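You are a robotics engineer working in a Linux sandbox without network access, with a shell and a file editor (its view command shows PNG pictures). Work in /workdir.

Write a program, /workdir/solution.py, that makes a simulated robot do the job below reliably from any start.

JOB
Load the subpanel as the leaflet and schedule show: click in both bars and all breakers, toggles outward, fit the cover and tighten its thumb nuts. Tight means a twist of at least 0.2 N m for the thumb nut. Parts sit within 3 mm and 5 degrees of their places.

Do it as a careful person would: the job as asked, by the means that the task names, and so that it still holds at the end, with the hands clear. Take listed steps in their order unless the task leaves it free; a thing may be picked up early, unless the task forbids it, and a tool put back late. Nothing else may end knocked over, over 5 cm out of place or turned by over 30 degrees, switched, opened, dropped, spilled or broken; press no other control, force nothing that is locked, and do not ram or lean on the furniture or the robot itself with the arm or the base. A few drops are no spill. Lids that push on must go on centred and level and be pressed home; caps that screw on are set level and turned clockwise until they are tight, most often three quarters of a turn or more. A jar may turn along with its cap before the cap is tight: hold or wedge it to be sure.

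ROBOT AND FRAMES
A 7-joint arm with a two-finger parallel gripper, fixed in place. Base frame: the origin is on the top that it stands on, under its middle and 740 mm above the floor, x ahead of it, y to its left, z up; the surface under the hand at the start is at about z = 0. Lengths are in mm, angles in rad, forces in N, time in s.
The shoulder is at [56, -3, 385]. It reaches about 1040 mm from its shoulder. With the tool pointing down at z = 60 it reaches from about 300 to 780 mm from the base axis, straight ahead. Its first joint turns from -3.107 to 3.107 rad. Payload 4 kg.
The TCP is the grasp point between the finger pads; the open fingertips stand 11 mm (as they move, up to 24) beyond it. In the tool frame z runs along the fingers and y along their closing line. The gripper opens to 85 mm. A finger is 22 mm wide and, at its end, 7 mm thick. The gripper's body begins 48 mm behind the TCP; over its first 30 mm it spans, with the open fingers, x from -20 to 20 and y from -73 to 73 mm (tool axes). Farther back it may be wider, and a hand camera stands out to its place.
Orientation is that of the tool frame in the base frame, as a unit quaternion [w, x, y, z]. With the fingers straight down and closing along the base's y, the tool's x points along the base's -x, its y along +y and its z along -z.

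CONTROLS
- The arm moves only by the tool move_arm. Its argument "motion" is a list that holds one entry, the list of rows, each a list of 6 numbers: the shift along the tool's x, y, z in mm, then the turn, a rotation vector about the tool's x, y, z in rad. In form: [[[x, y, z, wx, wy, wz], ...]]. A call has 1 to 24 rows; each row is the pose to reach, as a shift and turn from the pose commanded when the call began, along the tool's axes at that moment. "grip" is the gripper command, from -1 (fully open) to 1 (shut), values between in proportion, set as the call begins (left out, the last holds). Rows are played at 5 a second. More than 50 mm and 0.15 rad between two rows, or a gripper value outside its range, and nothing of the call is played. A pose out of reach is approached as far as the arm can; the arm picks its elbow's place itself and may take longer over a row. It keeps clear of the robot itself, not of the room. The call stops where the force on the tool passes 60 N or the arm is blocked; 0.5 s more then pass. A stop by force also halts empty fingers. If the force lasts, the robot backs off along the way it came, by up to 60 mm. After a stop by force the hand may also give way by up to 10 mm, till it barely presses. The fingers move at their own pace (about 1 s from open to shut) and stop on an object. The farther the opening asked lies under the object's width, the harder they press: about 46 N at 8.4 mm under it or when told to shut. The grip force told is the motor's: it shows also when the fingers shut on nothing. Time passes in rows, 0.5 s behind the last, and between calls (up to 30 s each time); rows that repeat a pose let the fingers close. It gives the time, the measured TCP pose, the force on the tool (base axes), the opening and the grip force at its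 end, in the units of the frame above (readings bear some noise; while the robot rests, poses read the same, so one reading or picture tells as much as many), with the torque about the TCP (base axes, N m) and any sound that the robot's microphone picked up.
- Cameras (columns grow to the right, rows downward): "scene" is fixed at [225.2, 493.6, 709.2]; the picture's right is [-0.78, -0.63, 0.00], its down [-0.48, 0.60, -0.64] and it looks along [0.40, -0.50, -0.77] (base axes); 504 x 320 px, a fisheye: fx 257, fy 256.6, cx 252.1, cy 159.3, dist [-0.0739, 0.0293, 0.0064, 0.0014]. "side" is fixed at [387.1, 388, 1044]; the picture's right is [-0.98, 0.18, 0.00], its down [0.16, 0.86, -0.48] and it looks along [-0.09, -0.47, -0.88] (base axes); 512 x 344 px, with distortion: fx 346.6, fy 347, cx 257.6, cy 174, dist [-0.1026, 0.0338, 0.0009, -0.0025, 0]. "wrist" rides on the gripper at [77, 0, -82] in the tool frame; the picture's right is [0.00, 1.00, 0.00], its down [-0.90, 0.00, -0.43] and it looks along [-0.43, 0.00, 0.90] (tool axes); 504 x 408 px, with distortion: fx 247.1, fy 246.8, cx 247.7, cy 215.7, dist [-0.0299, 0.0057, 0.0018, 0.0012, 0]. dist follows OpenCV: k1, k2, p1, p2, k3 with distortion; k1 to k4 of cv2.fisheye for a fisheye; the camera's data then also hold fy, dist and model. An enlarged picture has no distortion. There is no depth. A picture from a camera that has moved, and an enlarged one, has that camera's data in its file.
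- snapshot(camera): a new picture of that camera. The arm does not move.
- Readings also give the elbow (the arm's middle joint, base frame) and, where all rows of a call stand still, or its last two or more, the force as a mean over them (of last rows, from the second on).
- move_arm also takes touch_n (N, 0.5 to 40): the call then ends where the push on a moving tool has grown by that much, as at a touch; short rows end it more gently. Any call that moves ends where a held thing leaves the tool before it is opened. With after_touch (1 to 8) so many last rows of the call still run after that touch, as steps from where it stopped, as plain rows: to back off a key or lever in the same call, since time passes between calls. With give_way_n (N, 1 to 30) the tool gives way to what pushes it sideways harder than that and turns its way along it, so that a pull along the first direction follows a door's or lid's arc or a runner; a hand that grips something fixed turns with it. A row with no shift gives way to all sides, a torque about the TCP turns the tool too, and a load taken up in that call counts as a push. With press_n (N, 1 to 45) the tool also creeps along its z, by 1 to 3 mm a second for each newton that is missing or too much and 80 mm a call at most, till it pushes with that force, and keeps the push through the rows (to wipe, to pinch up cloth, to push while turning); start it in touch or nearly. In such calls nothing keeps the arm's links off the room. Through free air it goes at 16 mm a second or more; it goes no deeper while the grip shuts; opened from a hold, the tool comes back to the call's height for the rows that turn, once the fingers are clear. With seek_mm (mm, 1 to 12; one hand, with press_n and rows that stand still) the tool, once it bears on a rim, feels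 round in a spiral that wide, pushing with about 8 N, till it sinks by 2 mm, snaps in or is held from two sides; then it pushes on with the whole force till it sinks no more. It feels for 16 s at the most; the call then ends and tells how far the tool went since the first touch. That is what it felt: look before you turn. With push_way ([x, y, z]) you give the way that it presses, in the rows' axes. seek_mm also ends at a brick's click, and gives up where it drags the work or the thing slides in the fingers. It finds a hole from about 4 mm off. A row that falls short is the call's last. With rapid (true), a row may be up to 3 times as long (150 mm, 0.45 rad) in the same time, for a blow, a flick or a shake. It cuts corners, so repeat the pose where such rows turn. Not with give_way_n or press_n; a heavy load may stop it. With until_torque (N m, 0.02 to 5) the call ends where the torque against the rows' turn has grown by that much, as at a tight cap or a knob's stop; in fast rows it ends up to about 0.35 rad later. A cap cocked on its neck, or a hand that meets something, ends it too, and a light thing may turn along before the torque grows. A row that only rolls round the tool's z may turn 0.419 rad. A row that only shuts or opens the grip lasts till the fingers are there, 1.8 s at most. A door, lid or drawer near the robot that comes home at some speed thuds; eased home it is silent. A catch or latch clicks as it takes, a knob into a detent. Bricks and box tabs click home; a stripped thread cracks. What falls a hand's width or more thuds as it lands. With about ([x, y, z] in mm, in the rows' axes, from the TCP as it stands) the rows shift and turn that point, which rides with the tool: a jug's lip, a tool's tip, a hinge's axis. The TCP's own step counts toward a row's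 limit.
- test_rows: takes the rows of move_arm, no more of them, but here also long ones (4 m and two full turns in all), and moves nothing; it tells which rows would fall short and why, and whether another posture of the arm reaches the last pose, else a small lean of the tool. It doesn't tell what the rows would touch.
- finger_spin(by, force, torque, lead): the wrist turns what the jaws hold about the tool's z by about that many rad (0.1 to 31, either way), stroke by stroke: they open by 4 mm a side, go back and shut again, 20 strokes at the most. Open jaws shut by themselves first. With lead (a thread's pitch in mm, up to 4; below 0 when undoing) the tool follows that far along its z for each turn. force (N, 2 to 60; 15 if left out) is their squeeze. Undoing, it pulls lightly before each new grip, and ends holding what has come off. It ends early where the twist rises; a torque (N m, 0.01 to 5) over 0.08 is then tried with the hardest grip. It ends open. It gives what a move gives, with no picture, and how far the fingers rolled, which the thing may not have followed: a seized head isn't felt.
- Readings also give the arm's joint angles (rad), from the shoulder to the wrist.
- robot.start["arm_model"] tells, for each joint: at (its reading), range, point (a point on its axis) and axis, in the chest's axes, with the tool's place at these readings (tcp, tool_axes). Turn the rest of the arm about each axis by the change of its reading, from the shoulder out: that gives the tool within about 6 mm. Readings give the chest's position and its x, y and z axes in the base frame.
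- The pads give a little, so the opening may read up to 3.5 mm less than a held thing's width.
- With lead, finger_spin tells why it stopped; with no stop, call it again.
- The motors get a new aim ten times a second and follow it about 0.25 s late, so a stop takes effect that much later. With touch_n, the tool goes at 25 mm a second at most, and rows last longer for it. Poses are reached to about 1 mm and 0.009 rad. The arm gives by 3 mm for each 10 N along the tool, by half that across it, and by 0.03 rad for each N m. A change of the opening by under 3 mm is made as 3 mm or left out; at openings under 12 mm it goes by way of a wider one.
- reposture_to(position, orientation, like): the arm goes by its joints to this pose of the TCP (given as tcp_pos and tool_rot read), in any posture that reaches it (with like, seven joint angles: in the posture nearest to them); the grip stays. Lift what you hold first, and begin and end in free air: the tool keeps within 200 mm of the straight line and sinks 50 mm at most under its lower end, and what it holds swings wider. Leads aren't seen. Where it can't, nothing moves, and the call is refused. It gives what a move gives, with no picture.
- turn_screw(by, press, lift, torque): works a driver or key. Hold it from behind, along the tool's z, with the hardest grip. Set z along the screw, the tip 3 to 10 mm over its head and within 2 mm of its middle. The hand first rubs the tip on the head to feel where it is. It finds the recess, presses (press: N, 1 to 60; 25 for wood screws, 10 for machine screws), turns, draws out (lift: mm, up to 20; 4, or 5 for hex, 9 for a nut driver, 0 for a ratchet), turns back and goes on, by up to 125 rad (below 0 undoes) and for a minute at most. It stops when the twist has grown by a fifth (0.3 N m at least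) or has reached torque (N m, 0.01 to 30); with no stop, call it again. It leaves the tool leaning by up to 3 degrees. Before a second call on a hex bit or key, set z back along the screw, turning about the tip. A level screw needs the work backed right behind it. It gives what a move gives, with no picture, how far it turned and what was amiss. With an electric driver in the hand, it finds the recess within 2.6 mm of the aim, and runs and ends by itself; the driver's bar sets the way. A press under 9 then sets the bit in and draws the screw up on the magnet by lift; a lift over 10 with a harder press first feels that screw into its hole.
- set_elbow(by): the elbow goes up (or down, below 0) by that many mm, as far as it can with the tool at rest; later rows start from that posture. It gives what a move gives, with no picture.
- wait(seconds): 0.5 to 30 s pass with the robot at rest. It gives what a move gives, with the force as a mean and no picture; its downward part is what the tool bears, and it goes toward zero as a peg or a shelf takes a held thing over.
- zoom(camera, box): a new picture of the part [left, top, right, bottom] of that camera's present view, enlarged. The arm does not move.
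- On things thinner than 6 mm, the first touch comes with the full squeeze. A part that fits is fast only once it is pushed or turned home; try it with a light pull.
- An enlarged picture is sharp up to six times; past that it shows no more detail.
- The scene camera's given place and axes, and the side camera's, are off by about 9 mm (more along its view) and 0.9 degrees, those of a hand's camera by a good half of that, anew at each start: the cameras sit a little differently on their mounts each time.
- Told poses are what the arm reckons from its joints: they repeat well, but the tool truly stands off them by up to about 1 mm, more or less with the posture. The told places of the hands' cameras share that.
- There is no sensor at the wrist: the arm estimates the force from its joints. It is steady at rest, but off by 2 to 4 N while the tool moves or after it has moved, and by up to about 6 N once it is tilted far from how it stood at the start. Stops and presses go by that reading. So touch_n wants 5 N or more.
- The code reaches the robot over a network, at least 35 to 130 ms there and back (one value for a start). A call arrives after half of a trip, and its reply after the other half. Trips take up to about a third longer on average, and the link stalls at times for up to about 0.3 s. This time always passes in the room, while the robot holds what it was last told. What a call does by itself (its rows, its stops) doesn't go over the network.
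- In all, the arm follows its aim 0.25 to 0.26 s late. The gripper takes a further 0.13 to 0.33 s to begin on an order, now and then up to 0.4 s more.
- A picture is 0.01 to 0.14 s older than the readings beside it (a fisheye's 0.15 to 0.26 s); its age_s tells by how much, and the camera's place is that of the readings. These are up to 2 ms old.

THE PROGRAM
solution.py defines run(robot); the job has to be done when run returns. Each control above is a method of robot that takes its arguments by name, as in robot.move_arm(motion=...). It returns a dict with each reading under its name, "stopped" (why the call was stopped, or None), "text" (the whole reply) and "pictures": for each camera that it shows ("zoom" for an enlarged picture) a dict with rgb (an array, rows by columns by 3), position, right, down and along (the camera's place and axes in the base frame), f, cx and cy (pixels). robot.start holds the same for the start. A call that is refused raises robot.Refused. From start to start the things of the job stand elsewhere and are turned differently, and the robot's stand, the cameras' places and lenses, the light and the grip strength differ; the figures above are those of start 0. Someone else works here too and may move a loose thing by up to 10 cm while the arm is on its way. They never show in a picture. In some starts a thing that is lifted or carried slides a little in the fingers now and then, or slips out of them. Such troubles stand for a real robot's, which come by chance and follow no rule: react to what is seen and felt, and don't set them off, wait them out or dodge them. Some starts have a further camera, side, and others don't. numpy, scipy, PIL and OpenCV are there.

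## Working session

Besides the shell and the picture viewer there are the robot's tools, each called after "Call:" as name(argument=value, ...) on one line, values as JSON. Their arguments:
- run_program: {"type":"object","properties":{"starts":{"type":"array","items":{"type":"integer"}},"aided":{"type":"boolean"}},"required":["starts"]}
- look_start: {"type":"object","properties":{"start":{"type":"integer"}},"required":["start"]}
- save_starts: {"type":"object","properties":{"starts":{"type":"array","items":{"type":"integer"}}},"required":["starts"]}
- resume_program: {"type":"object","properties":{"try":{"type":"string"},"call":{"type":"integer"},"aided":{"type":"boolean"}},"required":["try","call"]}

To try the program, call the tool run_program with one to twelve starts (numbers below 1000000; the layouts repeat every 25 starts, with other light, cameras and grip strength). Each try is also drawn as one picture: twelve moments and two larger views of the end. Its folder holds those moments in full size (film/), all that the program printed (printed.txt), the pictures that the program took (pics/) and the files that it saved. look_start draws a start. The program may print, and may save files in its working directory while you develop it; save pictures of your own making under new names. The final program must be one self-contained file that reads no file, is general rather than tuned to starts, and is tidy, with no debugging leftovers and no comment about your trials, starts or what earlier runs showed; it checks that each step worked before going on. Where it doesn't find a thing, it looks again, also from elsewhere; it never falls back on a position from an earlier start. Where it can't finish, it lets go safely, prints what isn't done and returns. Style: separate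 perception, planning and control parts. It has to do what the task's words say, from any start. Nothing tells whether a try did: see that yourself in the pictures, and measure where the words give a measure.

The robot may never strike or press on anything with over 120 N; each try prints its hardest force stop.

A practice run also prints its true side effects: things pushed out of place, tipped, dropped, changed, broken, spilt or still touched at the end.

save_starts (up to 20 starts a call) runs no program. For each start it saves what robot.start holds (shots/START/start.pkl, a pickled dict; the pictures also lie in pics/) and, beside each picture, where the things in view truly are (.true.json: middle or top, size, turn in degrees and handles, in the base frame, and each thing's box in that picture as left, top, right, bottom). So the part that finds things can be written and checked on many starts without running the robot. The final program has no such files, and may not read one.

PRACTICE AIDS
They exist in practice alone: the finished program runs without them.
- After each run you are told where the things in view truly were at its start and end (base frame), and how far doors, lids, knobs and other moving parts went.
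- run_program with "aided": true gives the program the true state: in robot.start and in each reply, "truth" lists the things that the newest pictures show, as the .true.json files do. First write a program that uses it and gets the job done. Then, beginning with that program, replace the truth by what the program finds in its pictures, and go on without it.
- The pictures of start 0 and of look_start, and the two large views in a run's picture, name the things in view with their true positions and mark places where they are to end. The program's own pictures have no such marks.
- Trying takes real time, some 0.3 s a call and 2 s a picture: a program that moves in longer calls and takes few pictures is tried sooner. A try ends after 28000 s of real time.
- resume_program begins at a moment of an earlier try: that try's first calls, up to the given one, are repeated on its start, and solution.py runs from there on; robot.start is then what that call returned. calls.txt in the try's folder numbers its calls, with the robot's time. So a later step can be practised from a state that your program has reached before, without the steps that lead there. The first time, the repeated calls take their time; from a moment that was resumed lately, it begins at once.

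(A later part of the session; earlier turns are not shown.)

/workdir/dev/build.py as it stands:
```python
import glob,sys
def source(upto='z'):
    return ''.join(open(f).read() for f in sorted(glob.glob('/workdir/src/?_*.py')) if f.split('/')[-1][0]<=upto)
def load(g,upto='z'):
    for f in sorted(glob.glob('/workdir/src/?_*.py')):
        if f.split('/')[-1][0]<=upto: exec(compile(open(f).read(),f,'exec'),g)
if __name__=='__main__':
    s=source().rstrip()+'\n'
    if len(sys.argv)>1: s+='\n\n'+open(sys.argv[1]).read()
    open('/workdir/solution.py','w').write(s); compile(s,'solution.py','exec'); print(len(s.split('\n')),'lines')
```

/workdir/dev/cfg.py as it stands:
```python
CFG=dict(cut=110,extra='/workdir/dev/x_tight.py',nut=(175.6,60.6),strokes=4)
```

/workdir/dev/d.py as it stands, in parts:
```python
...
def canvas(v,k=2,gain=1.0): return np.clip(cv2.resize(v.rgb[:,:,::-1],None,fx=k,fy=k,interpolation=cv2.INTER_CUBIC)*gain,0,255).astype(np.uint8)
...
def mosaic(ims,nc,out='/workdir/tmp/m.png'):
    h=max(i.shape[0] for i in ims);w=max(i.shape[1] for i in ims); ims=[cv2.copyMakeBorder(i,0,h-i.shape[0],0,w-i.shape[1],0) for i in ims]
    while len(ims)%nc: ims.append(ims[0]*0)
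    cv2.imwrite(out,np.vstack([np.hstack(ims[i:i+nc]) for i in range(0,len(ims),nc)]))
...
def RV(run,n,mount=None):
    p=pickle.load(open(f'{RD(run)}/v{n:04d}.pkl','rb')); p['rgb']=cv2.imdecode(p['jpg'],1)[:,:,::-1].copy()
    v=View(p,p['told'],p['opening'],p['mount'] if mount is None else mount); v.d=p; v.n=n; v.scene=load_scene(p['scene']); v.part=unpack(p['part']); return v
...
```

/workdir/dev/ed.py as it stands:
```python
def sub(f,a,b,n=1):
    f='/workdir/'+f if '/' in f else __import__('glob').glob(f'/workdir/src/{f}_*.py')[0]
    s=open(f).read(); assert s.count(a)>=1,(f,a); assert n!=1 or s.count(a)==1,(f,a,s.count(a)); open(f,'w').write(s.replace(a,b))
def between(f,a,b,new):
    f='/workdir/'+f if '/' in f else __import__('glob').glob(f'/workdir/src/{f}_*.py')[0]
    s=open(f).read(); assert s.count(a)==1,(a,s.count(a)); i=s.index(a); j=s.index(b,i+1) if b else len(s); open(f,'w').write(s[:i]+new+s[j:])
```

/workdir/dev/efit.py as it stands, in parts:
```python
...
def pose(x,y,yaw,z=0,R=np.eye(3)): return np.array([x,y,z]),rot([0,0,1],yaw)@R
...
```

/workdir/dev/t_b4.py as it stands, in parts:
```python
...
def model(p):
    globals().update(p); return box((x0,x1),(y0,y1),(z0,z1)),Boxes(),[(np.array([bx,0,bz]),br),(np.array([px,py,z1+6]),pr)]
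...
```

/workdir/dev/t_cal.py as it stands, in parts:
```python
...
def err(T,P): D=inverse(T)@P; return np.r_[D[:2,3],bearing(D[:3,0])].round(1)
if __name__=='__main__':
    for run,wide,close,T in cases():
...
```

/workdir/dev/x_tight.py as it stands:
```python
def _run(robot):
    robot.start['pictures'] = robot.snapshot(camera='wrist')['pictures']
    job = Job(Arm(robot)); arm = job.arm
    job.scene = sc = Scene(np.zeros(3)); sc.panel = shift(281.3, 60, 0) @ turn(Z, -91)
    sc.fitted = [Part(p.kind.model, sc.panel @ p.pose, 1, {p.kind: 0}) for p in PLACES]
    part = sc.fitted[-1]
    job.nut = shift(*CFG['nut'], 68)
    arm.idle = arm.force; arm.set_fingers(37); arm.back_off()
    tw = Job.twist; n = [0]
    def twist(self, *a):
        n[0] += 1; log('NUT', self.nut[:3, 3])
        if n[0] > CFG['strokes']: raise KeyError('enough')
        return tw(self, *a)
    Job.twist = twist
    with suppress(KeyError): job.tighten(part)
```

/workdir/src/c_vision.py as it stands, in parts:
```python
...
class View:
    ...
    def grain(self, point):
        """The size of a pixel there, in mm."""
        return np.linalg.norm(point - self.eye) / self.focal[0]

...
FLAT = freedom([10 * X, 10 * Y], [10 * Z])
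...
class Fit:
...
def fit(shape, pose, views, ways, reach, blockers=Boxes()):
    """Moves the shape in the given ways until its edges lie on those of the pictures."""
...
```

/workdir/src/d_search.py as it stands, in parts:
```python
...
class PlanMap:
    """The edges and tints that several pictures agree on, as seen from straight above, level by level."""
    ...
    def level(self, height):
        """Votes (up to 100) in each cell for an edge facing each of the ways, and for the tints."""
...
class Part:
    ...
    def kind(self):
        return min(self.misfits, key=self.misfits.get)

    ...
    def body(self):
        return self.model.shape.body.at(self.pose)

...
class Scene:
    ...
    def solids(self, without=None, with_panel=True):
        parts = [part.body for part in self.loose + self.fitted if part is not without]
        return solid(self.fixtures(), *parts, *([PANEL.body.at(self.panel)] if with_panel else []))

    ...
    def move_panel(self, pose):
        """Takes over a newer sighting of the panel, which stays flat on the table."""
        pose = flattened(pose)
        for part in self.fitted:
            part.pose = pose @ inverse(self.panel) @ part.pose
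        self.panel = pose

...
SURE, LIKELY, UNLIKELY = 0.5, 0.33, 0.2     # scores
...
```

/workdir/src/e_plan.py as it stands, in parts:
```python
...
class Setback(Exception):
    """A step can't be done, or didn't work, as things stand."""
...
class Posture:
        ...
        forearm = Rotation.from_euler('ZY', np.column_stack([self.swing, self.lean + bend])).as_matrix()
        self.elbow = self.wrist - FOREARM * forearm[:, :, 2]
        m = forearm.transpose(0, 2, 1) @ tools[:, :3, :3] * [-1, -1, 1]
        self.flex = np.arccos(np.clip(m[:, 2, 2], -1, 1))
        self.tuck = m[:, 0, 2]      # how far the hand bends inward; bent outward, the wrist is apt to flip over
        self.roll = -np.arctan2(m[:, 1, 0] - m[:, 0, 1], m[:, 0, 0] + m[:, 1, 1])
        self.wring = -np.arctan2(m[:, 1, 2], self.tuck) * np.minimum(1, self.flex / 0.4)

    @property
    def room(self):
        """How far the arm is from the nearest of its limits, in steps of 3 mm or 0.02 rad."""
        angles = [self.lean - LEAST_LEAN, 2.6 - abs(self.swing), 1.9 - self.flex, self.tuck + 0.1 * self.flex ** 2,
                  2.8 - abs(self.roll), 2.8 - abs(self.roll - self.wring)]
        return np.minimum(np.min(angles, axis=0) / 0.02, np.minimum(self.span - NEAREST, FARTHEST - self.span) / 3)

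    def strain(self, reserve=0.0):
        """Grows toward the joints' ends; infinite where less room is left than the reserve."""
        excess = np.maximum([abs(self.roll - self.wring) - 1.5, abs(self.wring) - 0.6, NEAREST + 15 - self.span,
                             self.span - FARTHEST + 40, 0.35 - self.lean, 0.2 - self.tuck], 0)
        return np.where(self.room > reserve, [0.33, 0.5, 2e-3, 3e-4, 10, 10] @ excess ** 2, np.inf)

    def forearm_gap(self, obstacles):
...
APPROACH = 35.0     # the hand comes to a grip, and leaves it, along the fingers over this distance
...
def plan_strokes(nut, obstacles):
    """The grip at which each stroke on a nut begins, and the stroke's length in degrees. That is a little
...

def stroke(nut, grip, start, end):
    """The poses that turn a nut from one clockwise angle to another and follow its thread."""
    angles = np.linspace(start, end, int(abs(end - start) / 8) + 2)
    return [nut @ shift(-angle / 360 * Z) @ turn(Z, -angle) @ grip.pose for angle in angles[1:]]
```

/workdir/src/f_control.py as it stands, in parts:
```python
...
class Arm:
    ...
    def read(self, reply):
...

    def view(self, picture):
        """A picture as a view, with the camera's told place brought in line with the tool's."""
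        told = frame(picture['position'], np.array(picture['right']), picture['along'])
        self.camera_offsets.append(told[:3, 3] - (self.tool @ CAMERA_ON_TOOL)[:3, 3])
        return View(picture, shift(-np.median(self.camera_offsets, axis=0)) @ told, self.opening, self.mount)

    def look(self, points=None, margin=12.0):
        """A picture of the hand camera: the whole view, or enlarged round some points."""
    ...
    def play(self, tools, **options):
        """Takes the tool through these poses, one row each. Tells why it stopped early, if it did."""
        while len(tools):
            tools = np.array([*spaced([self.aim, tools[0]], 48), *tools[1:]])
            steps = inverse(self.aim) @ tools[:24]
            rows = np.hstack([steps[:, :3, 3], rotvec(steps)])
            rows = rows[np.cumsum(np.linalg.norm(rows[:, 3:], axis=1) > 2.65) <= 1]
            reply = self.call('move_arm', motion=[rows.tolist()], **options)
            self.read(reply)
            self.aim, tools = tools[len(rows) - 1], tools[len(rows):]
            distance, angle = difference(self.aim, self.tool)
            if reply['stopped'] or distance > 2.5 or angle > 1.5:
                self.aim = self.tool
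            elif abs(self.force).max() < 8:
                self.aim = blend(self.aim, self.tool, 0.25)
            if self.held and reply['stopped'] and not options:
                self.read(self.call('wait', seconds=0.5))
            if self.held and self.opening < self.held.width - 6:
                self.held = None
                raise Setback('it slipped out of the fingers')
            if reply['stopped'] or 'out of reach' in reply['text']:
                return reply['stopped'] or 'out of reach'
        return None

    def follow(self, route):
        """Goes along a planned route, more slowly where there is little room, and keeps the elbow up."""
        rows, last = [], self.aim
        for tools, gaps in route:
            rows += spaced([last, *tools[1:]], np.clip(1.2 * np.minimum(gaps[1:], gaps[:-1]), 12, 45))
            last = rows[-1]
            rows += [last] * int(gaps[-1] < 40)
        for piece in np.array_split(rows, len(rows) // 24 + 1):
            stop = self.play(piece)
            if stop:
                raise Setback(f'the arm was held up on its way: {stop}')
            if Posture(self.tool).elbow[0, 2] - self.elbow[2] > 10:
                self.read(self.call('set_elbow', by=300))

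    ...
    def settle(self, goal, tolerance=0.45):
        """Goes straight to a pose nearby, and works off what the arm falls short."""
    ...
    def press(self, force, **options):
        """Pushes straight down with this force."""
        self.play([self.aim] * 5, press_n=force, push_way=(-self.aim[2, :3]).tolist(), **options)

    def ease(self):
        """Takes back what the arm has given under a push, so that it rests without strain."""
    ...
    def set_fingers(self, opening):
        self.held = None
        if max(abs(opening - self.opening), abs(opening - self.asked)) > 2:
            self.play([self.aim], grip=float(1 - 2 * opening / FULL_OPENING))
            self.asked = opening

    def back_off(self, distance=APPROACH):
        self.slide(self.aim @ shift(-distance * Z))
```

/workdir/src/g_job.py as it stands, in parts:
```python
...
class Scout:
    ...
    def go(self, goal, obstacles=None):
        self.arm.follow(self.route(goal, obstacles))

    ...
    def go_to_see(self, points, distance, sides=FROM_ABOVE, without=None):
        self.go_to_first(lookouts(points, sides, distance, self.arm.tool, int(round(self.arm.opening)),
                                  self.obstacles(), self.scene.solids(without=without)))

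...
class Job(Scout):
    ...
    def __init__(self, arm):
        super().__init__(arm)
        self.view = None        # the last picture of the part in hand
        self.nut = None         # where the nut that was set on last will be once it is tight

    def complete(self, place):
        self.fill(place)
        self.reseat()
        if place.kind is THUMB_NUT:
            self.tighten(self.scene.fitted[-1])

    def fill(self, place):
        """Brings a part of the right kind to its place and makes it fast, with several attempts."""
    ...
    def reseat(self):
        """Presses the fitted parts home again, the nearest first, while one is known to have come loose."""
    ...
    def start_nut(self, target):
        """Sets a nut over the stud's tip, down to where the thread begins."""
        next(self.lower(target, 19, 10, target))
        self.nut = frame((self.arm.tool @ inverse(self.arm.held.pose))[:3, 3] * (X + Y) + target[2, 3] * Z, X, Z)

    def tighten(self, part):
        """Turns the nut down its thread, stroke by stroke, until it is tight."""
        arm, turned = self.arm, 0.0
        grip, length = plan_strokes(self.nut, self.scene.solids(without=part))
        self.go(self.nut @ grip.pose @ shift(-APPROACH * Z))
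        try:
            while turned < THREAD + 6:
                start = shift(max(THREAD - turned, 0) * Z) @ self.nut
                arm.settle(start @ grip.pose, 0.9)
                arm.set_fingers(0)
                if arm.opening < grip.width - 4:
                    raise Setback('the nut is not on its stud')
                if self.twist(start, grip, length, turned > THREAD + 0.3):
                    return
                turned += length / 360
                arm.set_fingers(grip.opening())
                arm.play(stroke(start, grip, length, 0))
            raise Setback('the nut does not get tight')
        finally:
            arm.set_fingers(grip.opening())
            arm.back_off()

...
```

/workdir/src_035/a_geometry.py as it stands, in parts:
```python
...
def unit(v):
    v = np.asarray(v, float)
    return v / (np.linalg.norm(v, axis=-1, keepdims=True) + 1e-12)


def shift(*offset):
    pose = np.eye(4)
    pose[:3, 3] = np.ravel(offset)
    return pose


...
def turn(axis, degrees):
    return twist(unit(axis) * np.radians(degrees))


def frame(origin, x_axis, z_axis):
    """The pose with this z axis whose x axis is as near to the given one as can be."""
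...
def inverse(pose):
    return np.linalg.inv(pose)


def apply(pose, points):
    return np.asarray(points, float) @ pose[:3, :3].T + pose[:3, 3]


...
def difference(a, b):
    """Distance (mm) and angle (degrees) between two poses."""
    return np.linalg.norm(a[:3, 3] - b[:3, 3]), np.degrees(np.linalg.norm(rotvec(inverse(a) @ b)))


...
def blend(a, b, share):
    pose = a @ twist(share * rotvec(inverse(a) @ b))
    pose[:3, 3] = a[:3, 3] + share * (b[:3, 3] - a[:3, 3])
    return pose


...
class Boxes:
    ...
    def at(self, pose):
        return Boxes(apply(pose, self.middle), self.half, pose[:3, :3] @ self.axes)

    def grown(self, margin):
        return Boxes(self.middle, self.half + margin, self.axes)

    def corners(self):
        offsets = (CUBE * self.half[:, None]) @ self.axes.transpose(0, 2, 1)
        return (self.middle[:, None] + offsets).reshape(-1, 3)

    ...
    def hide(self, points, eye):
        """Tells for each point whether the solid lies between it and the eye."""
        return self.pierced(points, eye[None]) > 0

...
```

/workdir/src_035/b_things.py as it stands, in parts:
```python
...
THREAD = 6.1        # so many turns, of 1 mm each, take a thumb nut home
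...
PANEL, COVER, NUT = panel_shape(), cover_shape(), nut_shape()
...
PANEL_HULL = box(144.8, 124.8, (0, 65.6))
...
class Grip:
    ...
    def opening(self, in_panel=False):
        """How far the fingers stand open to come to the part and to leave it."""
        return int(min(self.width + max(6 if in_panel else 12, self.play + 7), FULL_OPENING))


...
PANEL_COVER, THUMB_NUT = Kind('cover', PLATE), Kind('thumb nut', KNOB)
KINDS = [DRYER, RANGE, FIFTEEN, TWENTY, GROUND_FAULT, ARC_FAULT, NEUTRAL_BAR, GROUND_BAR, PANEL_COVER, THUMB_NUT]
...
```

```bash
cd /workdir && sed 's/ q \[[^]]*\] el [0-9]*//' runs/042_start301/log.txt | cut -c1-120 | head -60
```

```text
   1      0    pic wide
   2   1899    . 1 grip=0.13 p [184.8  61.8 103.7] F [0.3 0.1 1.2] Tz 0.04 op 37.1
   3   1900    . 3 p [202.7  62.1 134. ] F [-0.1 -0.4 -0.8] Tz -0.07 op 37.1
   4   1905    . 23 p [170.6  86.9 128.9] F [ 0.9 -0.7 -0.2] Tz -0.26 op 37.1
   5   1907    . set_elbow by=300 p [170.7  86.8 128.9] F [ 0.1  0.2 -0.4] Tz -0.28 op 37.1 OOR row 1
   6   1908    . 3 p [174.2  66.6 106. ] F [-0.1  1.6 -0.8] Tz -0.06 op 37.1
   7   1909    . 1 grip=1.0 p [173.3  66.1 106. ] F [-3.  1. -1.] Tz -0.2 op 25.9
   7   1909 NUT [175.6  60.6  68. ]
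   8   1913    . 17 until_torque=0.3 p [178.   59.6 105.8] F [-4.2  3.9 -0.2] Tz 0.12 op 25.2
   8   1913 twist -> False len=130 od=False z=105.8 cpu=0.0
   9   1915    . 1 grip=0.13 p [178.   59.6 105.8] F [ 0.3  0.4 -0.3] Tz 0.12 op 36.7
  10   1919    . 17 p [178.5  65.2 105.3] F [ 1.  -0.5 -0.8] Tz -0.54 op 36.7
  11   1919    . 1 p [174.3  67.1 106.5] F [ 2.2 -0.8 -0.8] Tz -0.62 op 36.7
  12   1920    . 1 p [174.   67.4 104.9] F [ 1.5 -0.5 -0.5] Tz -0.56 op 36.7
  13   1922    . 1 grip=1.0 p [173.3  67.2 105.1] F [-1.1 -0.1 -0.1] Tz -0.53 op 26.6
  13   1922 NUT [175.6  60.6  68. ]
  14   1924    . 17 until_torque=0.3 p [178.3  65.5 105.1] F [ 0.2  1.5 -0.3] Tz -0.16 op 26.6 stopped in row 8: the tor
  15   1925    . 2 p [178.8  65.  105.1] F [-5.3  2.8 -0.2] Tz -0.15 op 26.6
  16   1926    . 2 p [179.1  64.5 104.9] F [-6.5  3.8  1.2] Tz -0.23 op 26.6
  17   1927    . 2 p [179.8  63.8 104.9] F [-8.8  6.8  0.4] Tz -0.18 op 26.6
  18   1928    . 2 p [179.7  63.1 104.9] F [-7.   7.2  0.2] Tz -0.19 op 26.6
  19   1928    . 2 p [180.   62.4 105.1] F [-8.9 10.   1. ] Tz -0.05 op 26.6
  20   1930    . 2 p [179.9  61.7 105. ] F [-8.4  9.2 -0.3] Tz -0.15 op 26.6
  21   1930    . 2 p [183.1  60.1 105.1] F [-8.3  8.3 -0.5] Tz -0.07 op 24.8
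  22   1931    . 2 p [182.9  59.  105.1] F [-8.6  7.6 -0.8] Tz 0.11 op 24.8
  23   1932    . 2 until_torque=0.3 p [182.   56.9 104.9] F [-7.4  5.1 -0.1] Tz 0.11 op 24.8
  23   1932 twist -> False len=130 od=False z=104.9 cpu=0.0
  24   1934    . 1 grip=0.13 p [182.1  56.9 104.8] F [0.3 0.3 0.4] Tz 0.11 op 37.1
  25   1938    . 17 p [179.6  65.8 107.3] F [-0.1 -0.3 -0.6] Tz -0.44 op 37.1
  26   1939    . 1 p [174.9  66.4 104.5] F [ 1.7 -0.7  0.1] Tz -0.37 op 37.1
  27   1940    . 1 p [174.3  68.  106.1] F [ 1.2 -1.6 -0.4] Tz -0.32 op 37.1
  28   1940    . 1 p [174.   66.7 104.6] F [ 1.1 -1.2  0. ] Tz -0.43 op 37.1
  29   1941    . 1 p [175.4  67.4 104.7] F [ 0.9 -1.2 -0.2] Tz -0.4 op 37.1
  30   1942    . 1 grip=1.0 p [173.6  66.3 105.7] F [-2.8 -1.2  1.2] Tz -0.64 op 24.8
  30   1942 NUT [175.6  60.6  68. ]
  31   1944    . 17 until_torque=0.3 p [177.2  65.8 105.6] F [0.1 0.  0.7] Tz -0.25 op 24.8 stopped in row 6: the torque
  32   1946    . 2 p [178.   65.5 105.5] F [-3.1  0.4 -0.1] Tz -0.29 op 24.8
  33   1946    . 2 p [178.5  65.1 105.5] F [-5.4  2.2  0. ] Tz -0.4 op 24.8
  34   1947    . 2 p [178.8  64.4 105.5] F [-5.5 -0.5  2.3] Tz -0.32 op 24.8
  35   1948    . 2 p [179.3  63.7 105.4] F [-6.9  1.2  0.9] Tz 0.03 op 24.8
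  36   1949    . 2 p [179.6  63.3 105.3] F [-8.4  2.1  1.6] Tz -0.2 op 24.8
  37   1950    . 2 p [180.   62.5 105.3] F [-7.6  2.7  2. ] Tz -0.03 op 24.8
  38   1951    . 2 p [180.1  61.8 105.5] F [-6.9  1.9  2. ] Tz -0.19 op 24.8
  39   1952    . 2 p [180.1  61.2 105.3] F [-7.6  2.3  0.5] Tz 0.03 op 24.8
  40   1954    . 4 until_torque=0.3 p [179.3  58.4 105.2] F [-7.8  2.   0. ] Tz 0.1 op 24.8
  40   1954 twist -> False len=130 od=False z=105.2 cpu=0.0
  41   1955    . 1 grip=0.13 p [179.3  58.4 105.2] F [0.5 0.2 0. ] Tz 0.09 op 36.7
  42   1959    . 17 p [178.4  66.6 105. ] F [-0.3 -1.2 -0.8] Tz -0.52 op 36.7
  43   1960    . 1 p [174.8  68.1 104.3] F [ 1.1 -0.7 -0.6] Tz -0.58 op 36.7
  44   1960    . 1 p [174.2  66.7 105.2] F [ 0.2  0.1 -1.5] Tz -0.55 op 36.7
  45   1962    . 1 grip=1.0 p [173.6  66.6 105.4] F [-1.8 -0.4 -0.8] Tz -0.54 op 26.6
  45   1962 NUT [175.6  60.6  68. ]
  46   1964    . 17 until_torque=0.3 p [178.6  65.3 105.3] F [-0.6  1.5  0.9] Tz -0.18 op 26.6 stopped in row 8: the tor
  47   1965    . 2 p [179.2  64.8 105.2] F [-4.   1.3  4.4] Tz -0.28 op 26.6
  48   1966    . 2 p [179.8  64.1 105. ] F [-4.5  2.   2.4] Tz -0.08 op 26.6
  49   1967    . 2 p [180.   63.5 105. ] F [-6.4  3.2  1.4] Tz -0.25 op 26.6
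  50   1968    . 2 p [180.3  62.7 105. ] F [-5.9  4.4  2.5] Tz 0.01 op 26.6
  51   1969    . 2 p [180.4  62.  105.1] F [-7.   5.2  2.3] Tz -0.04 op 26.6
  52   1970    . 2 p [180.3  61.3 105.1] F [-6.4  3.2  2.3] Tz -0.02 op 26.6
  53   1971    . 2 p [180.6  60.5 105.2] F [-8.   5.   0.5] Tz 0.09 op 26.6
```

```bash
cd /workdir && cat > /tmp/e.py <<'EOF'
exec(open('/workdir/dev/ed.py').read())
between('f','''            distance, angle = difference(self.aim, self.tool)
            if reply['stopped'] or distance''','''            if self.held and reply['stopped'] and not options''','''            stop = reply['stopped'] or ('out of reach' if 'out of reach' in reply['text'] else None)
            if stop:
                self.aim = self.tool
            elif self.free and 'grip' not in options:
                distance, angle = difference(self.aim, self.tool)
                self.aim = blend(self.aim, self.tool, 1 if distance > 2.5 or angle > 1.5 else 0.25)
''')
sub('f','''            if reply['stopped'] or 'out of reach' in reply['text']:
                return reply['stopped'] or 'out of reach'
''','''            if stop:
                return stop
''')
sub('f','''    def view(self, picture):''','''    @property
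    def free(self):
        """Whether nothing keeps the tool from its aim: it neither pushes nor is shut on something fixed."""
        return abs(self.force).max() < 8 and (self.held or self.asked > 0)

    def view(self, picture):''')
sub('f','''push_way=(-self.aim[2, :3]).tolist(), **options)
''','''push_way=(-self.aim[2, :3]).tolist(), **options)
        self.aim = self.tool
''')
sub('e','''def stroke(nut, grip, start, end):''','''def centred(nut, grip, tool):
    """Where a nut stands, given that jaws shut on it are drawn to its middle along their closing line."""
    closing = unit(tool[:3, 1] * (X + Y))
    return shift(closing * (closing @ (tool @ inverse(grip.pose) - nut)[:3, 3])) @ nut


def stroke(nut, grip, start, end):''')
sub('g','''        self.nut = None         # where the nut that was set on last will be once it is tight

    def complete(self, place):
        self.fill(place)
        self.reseat()
        if place.kind is THUMB_NUT:
            self.tighten(self.scene.fitted[-1])
''','''        self.nut = None         # where the nut that was set on last will be once it is tight
        self.turns = 0.0        # how far it has been turned

    def complete(self, place):
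        self.fill(place)
        self.reseat()
        if place.kind is THUMB_NUT:
            self.screw_down(place)
''')
between('g','''    def tighten(self, part):''','''    def twist(self''','''    def screw_down(self, place):
        """Tightens the nut that was just set on. If that fails, looks for it, and sets it on anew if it is gone."""
        for _ in range(4):
            part = self.scene.fitted[-1]
            try:
                return self.tighten(part)
            except Setback as setback:
                print(f'{place.kind.name}, {place.where}: {setback}; trying again')
            self.go_to_see(part.body.corners(), 260, without=part)
            guess = shift(max(THREAD - self.turns, 0) * Z) @ self.nut
            found = fit(NUT, guess, [self.arm.look(part.body.corners(), 40)], FLAT, 20)
            if found.score > LIKELY:
                self.nut = shift((found.pose - guess)[:3, 3]) @ self.nut
            else:
                self.scene.fitted.pop()
                self.fill(place)
        raise Setback('the nut cannot be tightened')

    def tighten(self, part):
        """Turns the nut down its thread, stroke by stroke, until it is tight."""
        arm = self.arm
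        grip, length = plan_strokes(self.nut, self.scene.solids(without=part))
        self.go(self.nut @ grip.pose @ shift(-APPROACH * Z))
        try:
            while self.turns < THREAD + 6:
                rise = shift(max(THREAD - self.turns, 0) * Z)
                arm.settle(rise @ self.nut @ grip.pose, 0.9)
                arm.set_fingers(0)
                if arm.opening < grip.width - 4:
                    raise Setback('the jaws missed it')
                self.nut = centred(self.nut, grip, arm.tool)
                if self.twist(rise @ self.nut, grip, length, self.turns > THREAD + 0.3):
                    return
                self.nut, self.turns = centred(self.nut, grip, arm.tool), self.turns + length / 360
                arm.set_fingers(grip.opening())
                arm.play(stroke(rise @ self.nut, grip, length, 0))
            raise Setback('it does not get tight')
        finally:
            arm.set_fingers(grip.opening())
            arm.back_off()

''')
sub('g','''        self.nut = frame((self.arm.tool @ inverse(self.arm.held.pose))[:3, 3] * (X + Y) + target[2, 3] * Z, X, Z)
''','''        self.nut = shift((self.arm.tool @ inverse(self.arm.held.pose))[:3, 3] * (X + Y) + target[2, 3] * Z)
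        self.turns = 0.0
''')
EOF
python /tmp/e.py; sed -i 's/job.tighten(part)/job.screw_down(PLACES[-1])/' dev/x_tight.py
echo "CFG=dict(cut=110,extra='/workdir/dev/x_tight.py',nut=(176.6,59.8),strokes=40)" > dev/cfg.py; python dev/build.py dev/tail.py; sed -n 62,96p src/f_control.py
```

```text
2146 lines
        self.lens.remount(self.mount)
        size, pixels = self.lens.size, self.lens.project(points)
        low, high = np.clip(pixels.min(0), 0, size), np.clip(pixels.max(0), 0, size)
        needed = high - low + 2 * margin / self.lens.grain(points.mean(0))
        half = size / 2 * np.clip((needed / size).max(), 0.17, 0.95)
        middle = np.clip((low + high) / 2, half, size - half)
        reply = self.call('zoom', camera='wrist', box=np.r_[middle - half, middle + half].tolist())
        return self.view(reply['pictures']['zoom'])

    def play(self, tools, **options):
        """Takes the tool through these poses, one row each. Tells why it stopped early, if it did."""
        while len(tools):
            tools = np.array([*spaced([self.aim, tools[0]], 48), *tools[1:]])
            steps = inverse(self.aim) @ tools[:24]
            rows = np.hstack([steps[:, :3, 3], rotvec(steps)])
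            rows = rows[np.cumsum(np.linalg.norm(rows[:, 3:], axis=1) > 2.65) <= 1]
            reply = self.call('move_arm', motion=[rows.tolist()], **options)
            self.read(reply)
            self.aim, tools = tools[len(rows) - 1], tools[len(rows):]
            stop = reply['stopped'] or ('out of reach' if 'out of reach' in reply['text'] else None)
            if stop:
                self.aim = self.tool
            elif self.free and 'grip' not in options:
                distance, angle = difference(self.aim, self.tool)
                self.aim = blend(self.aim, self.tool, 1 if distance > 2.5 or angle > 1.5 else 0.25)
            if self.held and reply['stopped'] and not options:
                self.read(self.call('wait', seconds=0.5))
            if self.held and self.opening < self.held.width - 6:
                self.held = None
                raise Setback('it slipped out of the fingers')
            if stop:
                return stop
        return None

    def follow(self, route):
```

Call:
resume_program(try="036_start301", call=1075)

```text
start 301: the program ran to its end; ended at 2185 s after 193 calls; force stops 0; side effects: none; picture: runs/043_start301/film.png
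truly, at the start (base frame, mm): subpanel middle [283.0, 60.0, 42.0], turned -91.0 degrees; panel cover middle [187.0, -303.0, 9.0], turned -116.0 degrees; neutral bar middle [472.0, -81.0, 7.0], turned 0.0 degrees; ground bar middle [672.0, -261.0, 7.0], turned 152.0 degrees; dryer breaker middle [309.0, 483.0, 25.0], turned 42.0 degrees; fifteen amp breaker middle [363.0, 352.0, 12.0], turned 92.0 degrees; ground fault breaker middle [81.0, 314.0, 12.0], turned 136.0 degrees; fifteen amp breaker middle [492.0, 176.0, 12.0], turned -88.0 degrees; fifteen amp breaker middle [186.0, 522.0, 12.0], turned 74.0 degrees; ground fault breaker middle [480.0, 373.0, 12.0], turned 79.0 degrees; twenty amp breaker middle [468.0, 268.0, 12.0], turned 9.0 degrees; arc fault breaker middle [224.0, 362.0, 12.0], turned -45.0 degrees; twenty amp breaker middle [432.0, 500.0, 12.0], turned 106.0 degrees; range breaker middle [324.0, 592.0, 25.0], turned -22.0 degrees; arc fault breaker middle [228.0, 258.0, 12.0], turned 9.0 degrees; twenty amp breaker middle [488.0, 61.0, 12.0], turned 138.0 degrees
truly, at the end (base frame, mm): subpanel middle [281.0, 60.0, 42.0], turned -91.0 degrees; panel cover middle [282.0, 60.0, 75.0], turned -91.0 degrees; dryer breaker middle [346.0, 100.0, 48.0], turned -91.0 degrees; fifteen amp breaker middle [307.0, 101.0, 48.0], turned -91.0 degrees; ground fault breaker middle [206.0, 103.0, 48.0], turned -92.0 degrees; fifteen amp breaker middle [231.0, 102.0, 48.0], turned -91.0 degrees; fifteen amp breaker middle [257.0, 102.0, 48.0], turned -91.0 degrees; ground fault breaker middle [282.0, 101.0, 48.0], turned -91.0 degrees; twenty amp breaker middle [306.0, 18.0, 48.0], turned -91.0 degrees; arc fault breaker middle [230.0, 19.0, 48.0],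 turned -91.0 degrees; twenty amp breaker middle [357.0, 17.0, 48.0], turned -91.0 degrees; range breaker middle [268.0, 19.0, 48.0], turned -91.0 degrees; arc fault breaker middle [331.0, 17.0, 48.0], turned -91.0 degrees; twenty amp breaker middle [204.0, 20.0, 48.0], turned -91.0 degrees; thumb nut middle [388.0, 58.0, 75.0], turned 11.0 degrees; thumb nut middle [174.0, 62.0, 76.0], turned 84.0 degrees
step None t=2185 real=625
```

```bash
cd /workdir && grep "NUT\|twist\|SETB\|PRINT" runs/043_start301/log.txt | cut -c1-70 | paste - - ; grep -o "F \[[^]]*\]" runs/043_start301/log.txt | tr -d 'F[]' | awk '{m=sqrt($1*$1+$2*$2); if(m>M)M=m} END{print "max side force",M}'
```

```text
   7   1909 NUT [174.28  59.41  68.  ]	   8   1913 twist -> False len=130 od=False z=105.9 cpu=0.0
  12   1921 NUT [174.47  60.96  68.  ]	  20   1931 twist -> False len=130 od=False z=104.7 cpu=0.0
  24   1938 NUT [174.19  61.3   68.  ]	  25   1942 twist -> False len=130 od=False z=104.7 cpu=0.0
  30   1951 NUT [174.19  61.72  68.  ]	  37   1960 twist -> False len=130 od=False z=104.4 cpu=0.0
  41   1968 NUT [174.08  61.91  68.  ]	  51   1980 twist -> False len=130 od=False z=103.6 cpu=0.0
  55   1988 NUT [174.26  61.94  68.  ]	  67   2001 twist -> False len=130 od=False z=104.2 cpu=0.0
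  71   2009 NUT [174.07  61.9   68.  ]	  77   2017 twist -> False len=130 od=False z=103.6 cpu=0.0
  81   2024 NUT [174.17  61.87  68.  ]	  92   2037 twist -> False len=130 od=False z=103.3 cpu=0.0
  96   2044 NUT [174.02  61.86  68.  ]	 104   2053 twist -> False len=130 od=False z=102.8 cpu=0.0
 108   2061 NUT [174.34  62.21  68.  ]	 116   2070 twist -> False len=130 od=False z=102.7 cpu=0.0
 122   2079 NUT [174.19  61.87  68.  ]	 125   2086 twist -> False len=130 od=False z=101.5 cpu=0.0
 129   2093 NUT [173.96  61.91  68.  ]	 134   2101 twist -> False len=130 od=False z=101.8 cpu=0.0
 138   2109 NUT [174.32  61.93  68.  ]	 143   2116 twist -> False len=130 od=False z=101.3 cpu=0.0
 147   2123 NUT [174.33  61.93  68.  ]	 153   2131 twist -> False len=130 od=False z=101.1 cpu=0.0
 157   2138 NUT [174.21  61.93  68.  ]	 167   2150 twist -> False len=130 od=False z=100.7 cpu=0.0
 172   2158 NUT [174.24  61.95  68.  ]	 182   2170 twist -> False len=130 od=False z=100.0 cpu=0.0
 186   2177 NUT [174.23  61.85  68.  ]	 191   2182 twist -> True len=130 od=False z=100.5 cpu=0.0
 193   2185 PRINT step None t=2185 real=625	
max side force 11.1615
```

```bash
cd /workdir && cp -r src src_043 && cat > dev/drops.py <<'EOF'
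from d import *
DROPS=[]
for d_ in sorted(glob.glob('/workdir/runs/033_*')):
    for l in open(d_+'/log.txt'):
        if 'DROPPED' in l:
            w=l.split(); DROPS.append((d_.split('/')[-1],KINDS[int(w[3])],[int(x) for x in w[4:]]))
if __name__=='__main__':
    ims=[]
    for i,(run,kind,ns) in enumerate(DROPS):
        v=RV(run,ns[0]); P=inverse(v.scene.panel)
        if i==0: print(v.d['truth'][0])
        T=[(t['name'][:8],apply(P,t['centre']).round(),t.get('tilt')) for t in v.d['truth'] if t['name']!='subpanel' and (abs(apply(P,t['centre'])[:2])<160).all() and min([np.linalg.norm(p.middle-t['centre']) for p in v.scene.fitted]+[99])>4]
        print(i,run[-3:],kind.name[:8],len(v.scene.fitted),*T)
        im=cv2.resize(v.rgb[:,:,::-1],None,fx=.62,fy=.62,interpolation=cv2.INTER_AREA); cv2.putText(im,str(i),(5,20),0,.7,(0,255,255),2); ims.append(im)
    mosaic(ims,6)
EOF
PYTHONPATH=dev python dev/drops.py
```

```text
Traceback (most recent call last):
  File "/workdir/dev/drops.py", line 1, in <module>
    from d import *
  File "/workdir/dev/d.py", line 2, in <module>
    import build; build.load(globals())
                  ~~~~~~~~~~^^^^^^^^^^^
  File "/workdir/dev/build.py", line 6, in load
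    if f.split('/')[-1][0]<=upto: exec(compile(open(f).read(),f,'exec'),g)
                                  ~~~~^^^^^^^^^^^^^^^^^^^^^^^^^^^^^^^^^^^^
  File "/workdir/src/a_geometry.py", line 11, in <module>
    import cv2
ModuleNotFoundError: No module named 'cv2'
```

View /workdir/tmp/m.png

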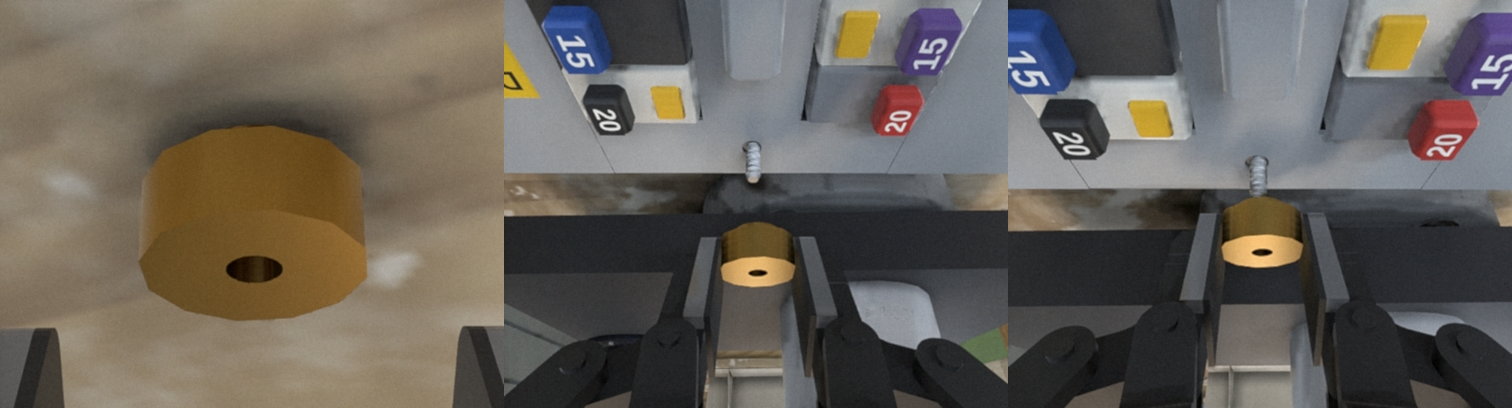

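```bash
cd /workdir && python dev/drops.py
```

```text
{'name': 'subpanel', 'centre': [282.0, 66.0, 42.0], 'size': [290.0, 250.0, 84.0], 'yaw': -92.0, 'tilt': 0, 'foot_top_z': [0.0, 84.0]}
0 101 15 A bre 6 ('ground b', array([110.,   6.,  47.]), 0) ('dryer br', array([-45.,  66.,  48.]), 0) ('fifteen ', array([-43., -22.,  48.]), 0) ('ground f', array([-44.,   3.,  48.]), 0) ('fifteen ', array([42., 39., 31.]), 90)
1 101 ground f 6 ('ground b', array([110.,   6.,  47.]), 0) ('dryer br', array([-45.,  66.,  48.]), 0) ('fifteen ', array([-43., -22.,  48.]), 0) ('ground f', array([-44.,   3.,  48.]), 0) ('fifteen ', array([35., 49., 31.]), 90) ('ground f', array([ 80., -13.,  47.]), 124)
2 101 arc faul 6 ('ground b', array([110.,   6.,  47.]), 0) ('dryer br', array([-44.,  67.,  48.]), 0) ('fifteen ', array([-43., -22.,  48.]), 0) ('ground f', array([-44.,   3.,  48.]), 0) ('fifteen ', array([35., 50., 31.]), 90) ('ground f', array([ 80., -13.,  47.]), 124) ('arc faul', array([92., 74., 46.]), 160)
3 106 dryer br 2 ('dryer br', array([46., 36., 54.]), 4)
4 106 15 A bre 2 ('dryer br', array([45., 36., 54.]), 4) ('fifteen ', array([-61.,   6.,  33.]), 86)
5 106 ground f 2 ('dryer br', array([45., 36., 54.]), 4) ('ground f', array([ 12., -52.,  37.]), 102) ('fifteen ', array([-60.,   8.,  33.]), 86)
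6 106 15 A bre 2 ('dryer br', array([45., 36., 54.]), 4) ('fifteen ', array([-50.,  78.,  37.]), 90) ('ground f', array([ 12., -52.,  37.]), 102) ('fifteen ', array([-60.,   1.,  33.]), 86)
7 107 15 A bre 5 ('fifteen ', array([43., 72., 35.]), 107)
8 107 15 A bre 5 ('fifteen ', array([39.,  2., 36.]), 90) ('fifteen ', array([44., 74., 36.]), 107)
9 107 ground f 5 ('fifteen ', array([39.,  1., 36.]), 90) ('ground f', array([84., 67., 59.]), 96) ('fifteen ', array([43., 73., 36.]), 105)
10 107 20 A bre 5 ('fifteen ', array([39., -3., 36.]), 98) ('ground f', array([91., 73., 57.]), 121) ('fifteen ', array([41., 76., 37.]), 106) ('twenty a', array([ 48., -77.,  32.]), 92)
11 112 15 A bre 3 ('fifteen ', array([ 24., -36.,  36.]), 90)
12 112 ground f 3 ('fifteen ', array([ 24., -49.,  36.]), 89) ('ground f', array([90., 75., 33.]), 81)
13 112 15 A bre 3 ('fifteen ', array([  6., -50.,  38.]), 90) ('fifteen ', array([28., 58., 46.]), 131) ('ground f', array([90., 75., 33.]), 82)
14 112 15 A bre 3 ('fifteen ', array([  6., -50.,  38.]), 90) ('fifteen ', array([-104.,   97.,   76.]), 88) ('fifteen ', array([28., 58., 46.]), 131) ('ground f', array([90., 75., 33.]), 82)
15 117 neutral  0 ('neutral ', array([-69., -82.,  38.]), 158)
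16 117 ground b 0 ('neutral ', array([-70., -85.,  38.]), 157) ('ground b', array([  0., -67.,  33.]), 90)
17 117 dryer br 0 ('neutral ', array([-70., -84.,  38.]), 157) ('ground b', array([  0., -67.,  33.]), 90) ('dryer br', array([-65.,  34.,  52.]), 71)
18 117 15 A bre 0 ('neutral ', array([-70., -84.,  38.]), 157) ('ground b', array([  0., -67.,  33.]), 90) ('dryer br', array([-65.,  34.,  52.]), 71) ('fifteen ', array([75.,  9., 41.]), 107)
19 122 ground f 4
20 122 15 A bre 4
21 122 15 A bre 4 ('fifteen ', array([-135.,  -20.,   77.]), 72)
22 122 ground f 4 ('fifteen ', array([-135.,  -20.,   77.]), 72) ('ground f', array([45., 90., 52.]), 90)
```

View /workdir/tmp/m.png

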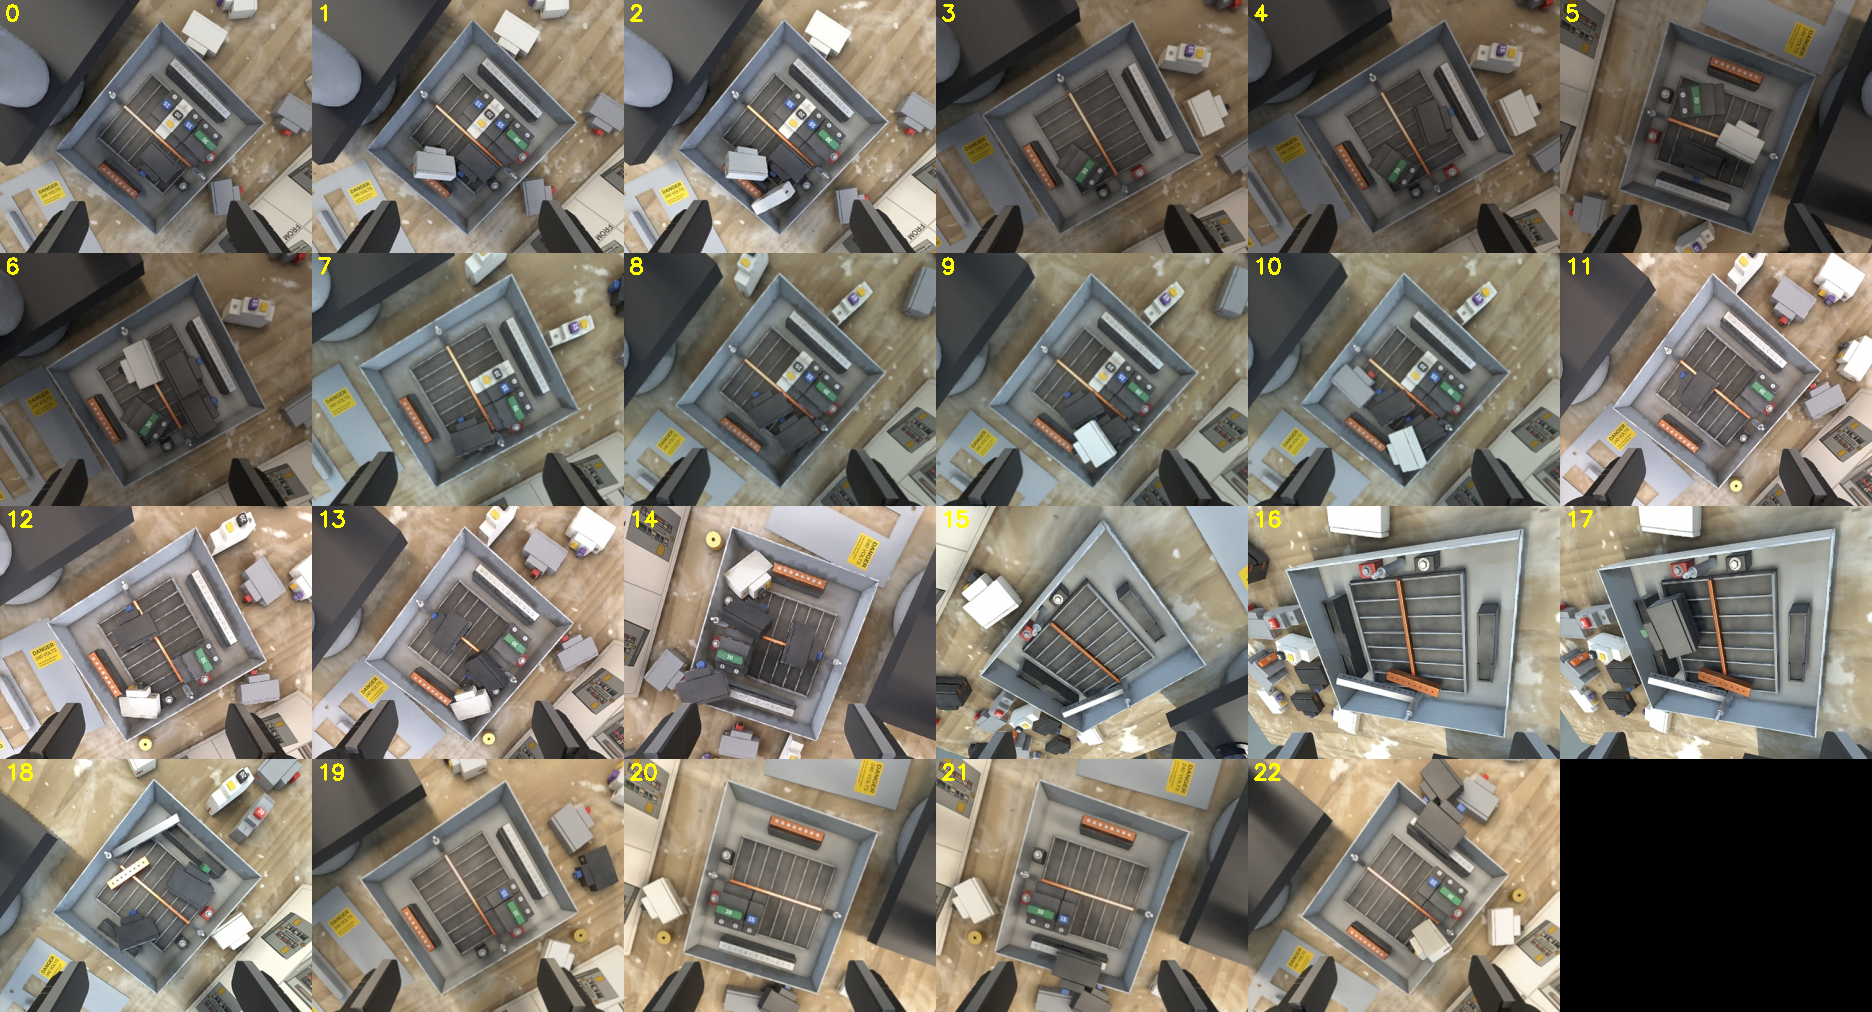

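```bash
cd /workdir && cat > dev/t_any.py <<'EOF'
from drops import *
import drops
P=dict(n=260,marks=64,plain=24,neg=-60,keep=60)
for a in sys.argv[2:]: k,x=a.split('='); P[k]=float(x) if '.' in x else int(x)
def tips(count):
    return [turn(Y, np.degrees(np.arccos(1 - (2 * k + 1) / count))) @ turn(Z, 137.508 * k) for k in range(count)]
@lru_cache(maxsize=None)
def any_marks(shape):
    out=[]; dice=np.random.default_rng(0)
    faces=np.vstack([shape.body.faces(share)[0] for share in (0.3,0.7)])
    faces=faces[np.linalg.norm(faces[:,None]-shape.points,axis=2).min(1)>4]
    for tip in tips(P['n']):
        rest=tip@shift(-shape.middle); up=rest[2,:3]; eye=shape.middle+5000*up
        t=shape.tangents@rest[:3,:3].T
        seen=shape.outline&(abs(t[:,2])<.75)&~shape.body.grown(-.15).hide(shape.sharp+.5*up,eye)
        e=np.resize(dice.permutation(np.flatnonzero(seen)),P['marks'])
        f=np.resize(dice.permutation(np.flatnonzero(~shape.body.hide(faces,eye))),P['plain'])
        out.append((rest,apply(rest,np.vstack([shape.points[e],faces[f]])),np.arctan2(t[e,0],-t[e,1])))
    return out
def rummage(plan,shape,solids):
    heights=np.arange(0,129,8); W=plan.WAYS
    stack=np.array([plan.level(int(z))[:W] for z in heights]).transpose(1,0,2,3)
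    stack=np.concatenate([stack,25-stack.max(0,keepdims=True)])
    gx,gy=np.meshgrid(*[plan.low[i]+plan.cell*np.arange(plan.size[i]) for i in (0,1)])
    for k,z in enumerate(heights):
        near=solids.distance(np.stack([gx,gy,gx*0+z],-1).reshape(-1,3)).min(0).reshape(gx.shape)<1.5
        stack[:,k,near]=P['neg']
    pad=int(shape.radius/plan.cell)+2; zp=int(shape.radius/8)+2
    stack=np.pad(stack,((0,0),(zp,zp),(pad,pad),(pad,pad))); stack[:,:zp]=-100
    nx,ny=plan.size; nz=12; found=[]
    for rest,points,facing in any_marks(shape):
        best=[]
        for yaw in np.arange(0,360,np.degrees(1.7*plan.cell/shape.radius)):
            cells=np.rint(apply(turn(Z,yaw),points)/[plan.cell,plan.cell,8]).astype(int)+[pad,pad,zp+1]
            ch=np.r_[np.rint((facing+np.radians(yaw))/np.pi*W).astype(int)%W,[W]*P['plain']]
            votes=np.zeros((nz,ny,nx),np.int16)
            for c,(u,v,w) in zip(ch.tolist(),cells.tolist()): votes+=stack[c,w:w+nz,v:v+ny,u:u+nx]
            w,v,u=np.unravel_index(votes.argmax(),votes.shape)
            found.append(Fit(shift(*(plan.low+plan.cell*np.array([u,v])),8*(w+1))@turn(Z,yaw)@rest,votes[w,v,u]/100/len(points)))
    return sorted(found,key=lambda f:-f.score)
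def case(i):
    run,kind,ns=DROPS[i]; vs=[RV(run,n) for n in ns]; sc=vs[0].scene
    sc.panel=max((fit(PANEL,sc.panel,vs,FLAT,r) for r in (4,8)),key=lambda f:f.weight).pose if 1 else sc.panel
    new=sc.panel; sc.panel=vs[0].scene.panel if False else RV(run,ns[0]).scene.panel; sc.move_panel(new)
    T=[t for t in vs[0].d['truth'] if t['name']!='subpanel' and (abs(apply(inverse(sc.panel),t['centre'])[:2])<160).all() and min([np.linalg.norm(p.middle-t['centre']) for p in sc.fitted]+[99])>4]
    return vs,sc,kind,T
if __name__=='__main__':
  for i in eval(sys.argv[1]):
    vs,sc,kind,T=case(i); shape=kind.model.shape; t0=time.time(); solids=sc.solids()
    c=PANEL_HULL.at(sc.panel).corners(); solids=solids[solids.distance(sc.panel[None,:3,3])[:,0]<260]
    plan=PlanMap(vs,sc.table,c.min(0),c.max(0),3.0,solids)
    F=rummage(plan,shape,solids); t1=time.time(); pickle.dump([(f.pose,f.score) for f in F[:3000]],open(f'/workdir/tmp/any{i}.pkl','wb'))
    def err(pose): 
        m=apply(pose,shape.middle); t=min(T,key=lambda t:np.linalg.norm(m-t['centre'])); return f"{np.linalg.norm(m-t['centre']):.0f}/{abs(np.degrees(np.arccos(pose[2,2]))-t['tilt']):.0f}"
    print(i,kind.name[:8],f'{t1-t0:.0f}s',*[f'{f.score:.2f}:{err(f.pose)}' for f in F[:8]] if T else '',flush=True)
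EOF
(timeout 570 python dev/t_any.py "[0,3,7]" > tmp/a.txt &  timeout 570 python dev/t_any.py "[11,15,21]" > tmp/b.txt; wait); cat tmp/a.txt tmp/b.txt
```

```text
0 15 A bre 29s 0.44:40/165 0.43:35/162 0.42:38/165 0.42:37/159 0.41:37/165 0.40:32/163 0.40:43/140 0.40:156/69
3 dryer br 31s 0.32:146/82 0.31:199/109 0.31:203/109 0.31:182/147 0.31:149/154 0.31:151/159 0.31:151/159 0.31:156/94
7 15 A bre 26s 0.42:150/58 0.41:154/55 0.41:182/64 0.40:195/56 0.40:181/55 0.40:168/64 0.40:175/58 0.40:187/62
11 15 A bre 27s 0.44:104/81 0.43:100/81 0.43:73/81 0.42:99/81 0.41:89/68 0.40:141/60 0.40:70/75 0.40:94/62
15 neutral  36s 0.53:87/128 0.53:119/137 0.52:14/138 0.52:98/132 0.51:11/130 0.51:110/143 0.50:14/134 0.50:8/9
21 15 A bre 25s 0.43:256/99 0.42:124/99 0.42:249/99 0.42:237/87 0.41:248/99 0.41:259/99 0.41:240/87 0.41:256/91
```

```bash
cd /workdir && cat > tmp/t.py <<'EOF'
import sys; sys.path.insert(0,'/workdir/dev'); sys.argv=['',"[]"]
from t_any import *
ims=[]
for i in (7,11):
    vs,sc,kind,T=case(i); solids=sc.solids(); c=PANEL_HULL.at(sc.panel).corners()
    plan=PlanMap(vs,sc.table,c.min(0),c.max(0),3.0,solids)
    ims+=[canvas(vs[0],1),canvas(vs[2],1)]
    for z in (40,48):
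        L=np.array(plan.level(z)[:12]).max(0); ims.append(cv2.cvtColor(cv2.resize(np.clip(L*2.5,0,255).astype(np.uint8),None,fx=4,fy=4,interpolation=cv2.INTER_NEAREST)[::-1],cv2.COLOR_GRAY2BGR))
    print([round(v.grain(sc.panel[:3,3]),2) for v in vs],[round(np.degrees(np.arccos(unit(v.eye-sc.panel[:3,3])[2]))) for v in vs])
mosaic(ims,4)
EOF
python tmp/t.py
```

```text
[np.float64(1.27), np.float64(1.19), np.float64(1.31), np.float64(1.02), np.float64(1.26)] [1, 22, 22, 16, 23]
[np.float64(1.34), np.float64(1.19), np.float64(1.31), np.float64(1.04), np.float64(1.17)] [1, 23, 22, 16, 23]
```

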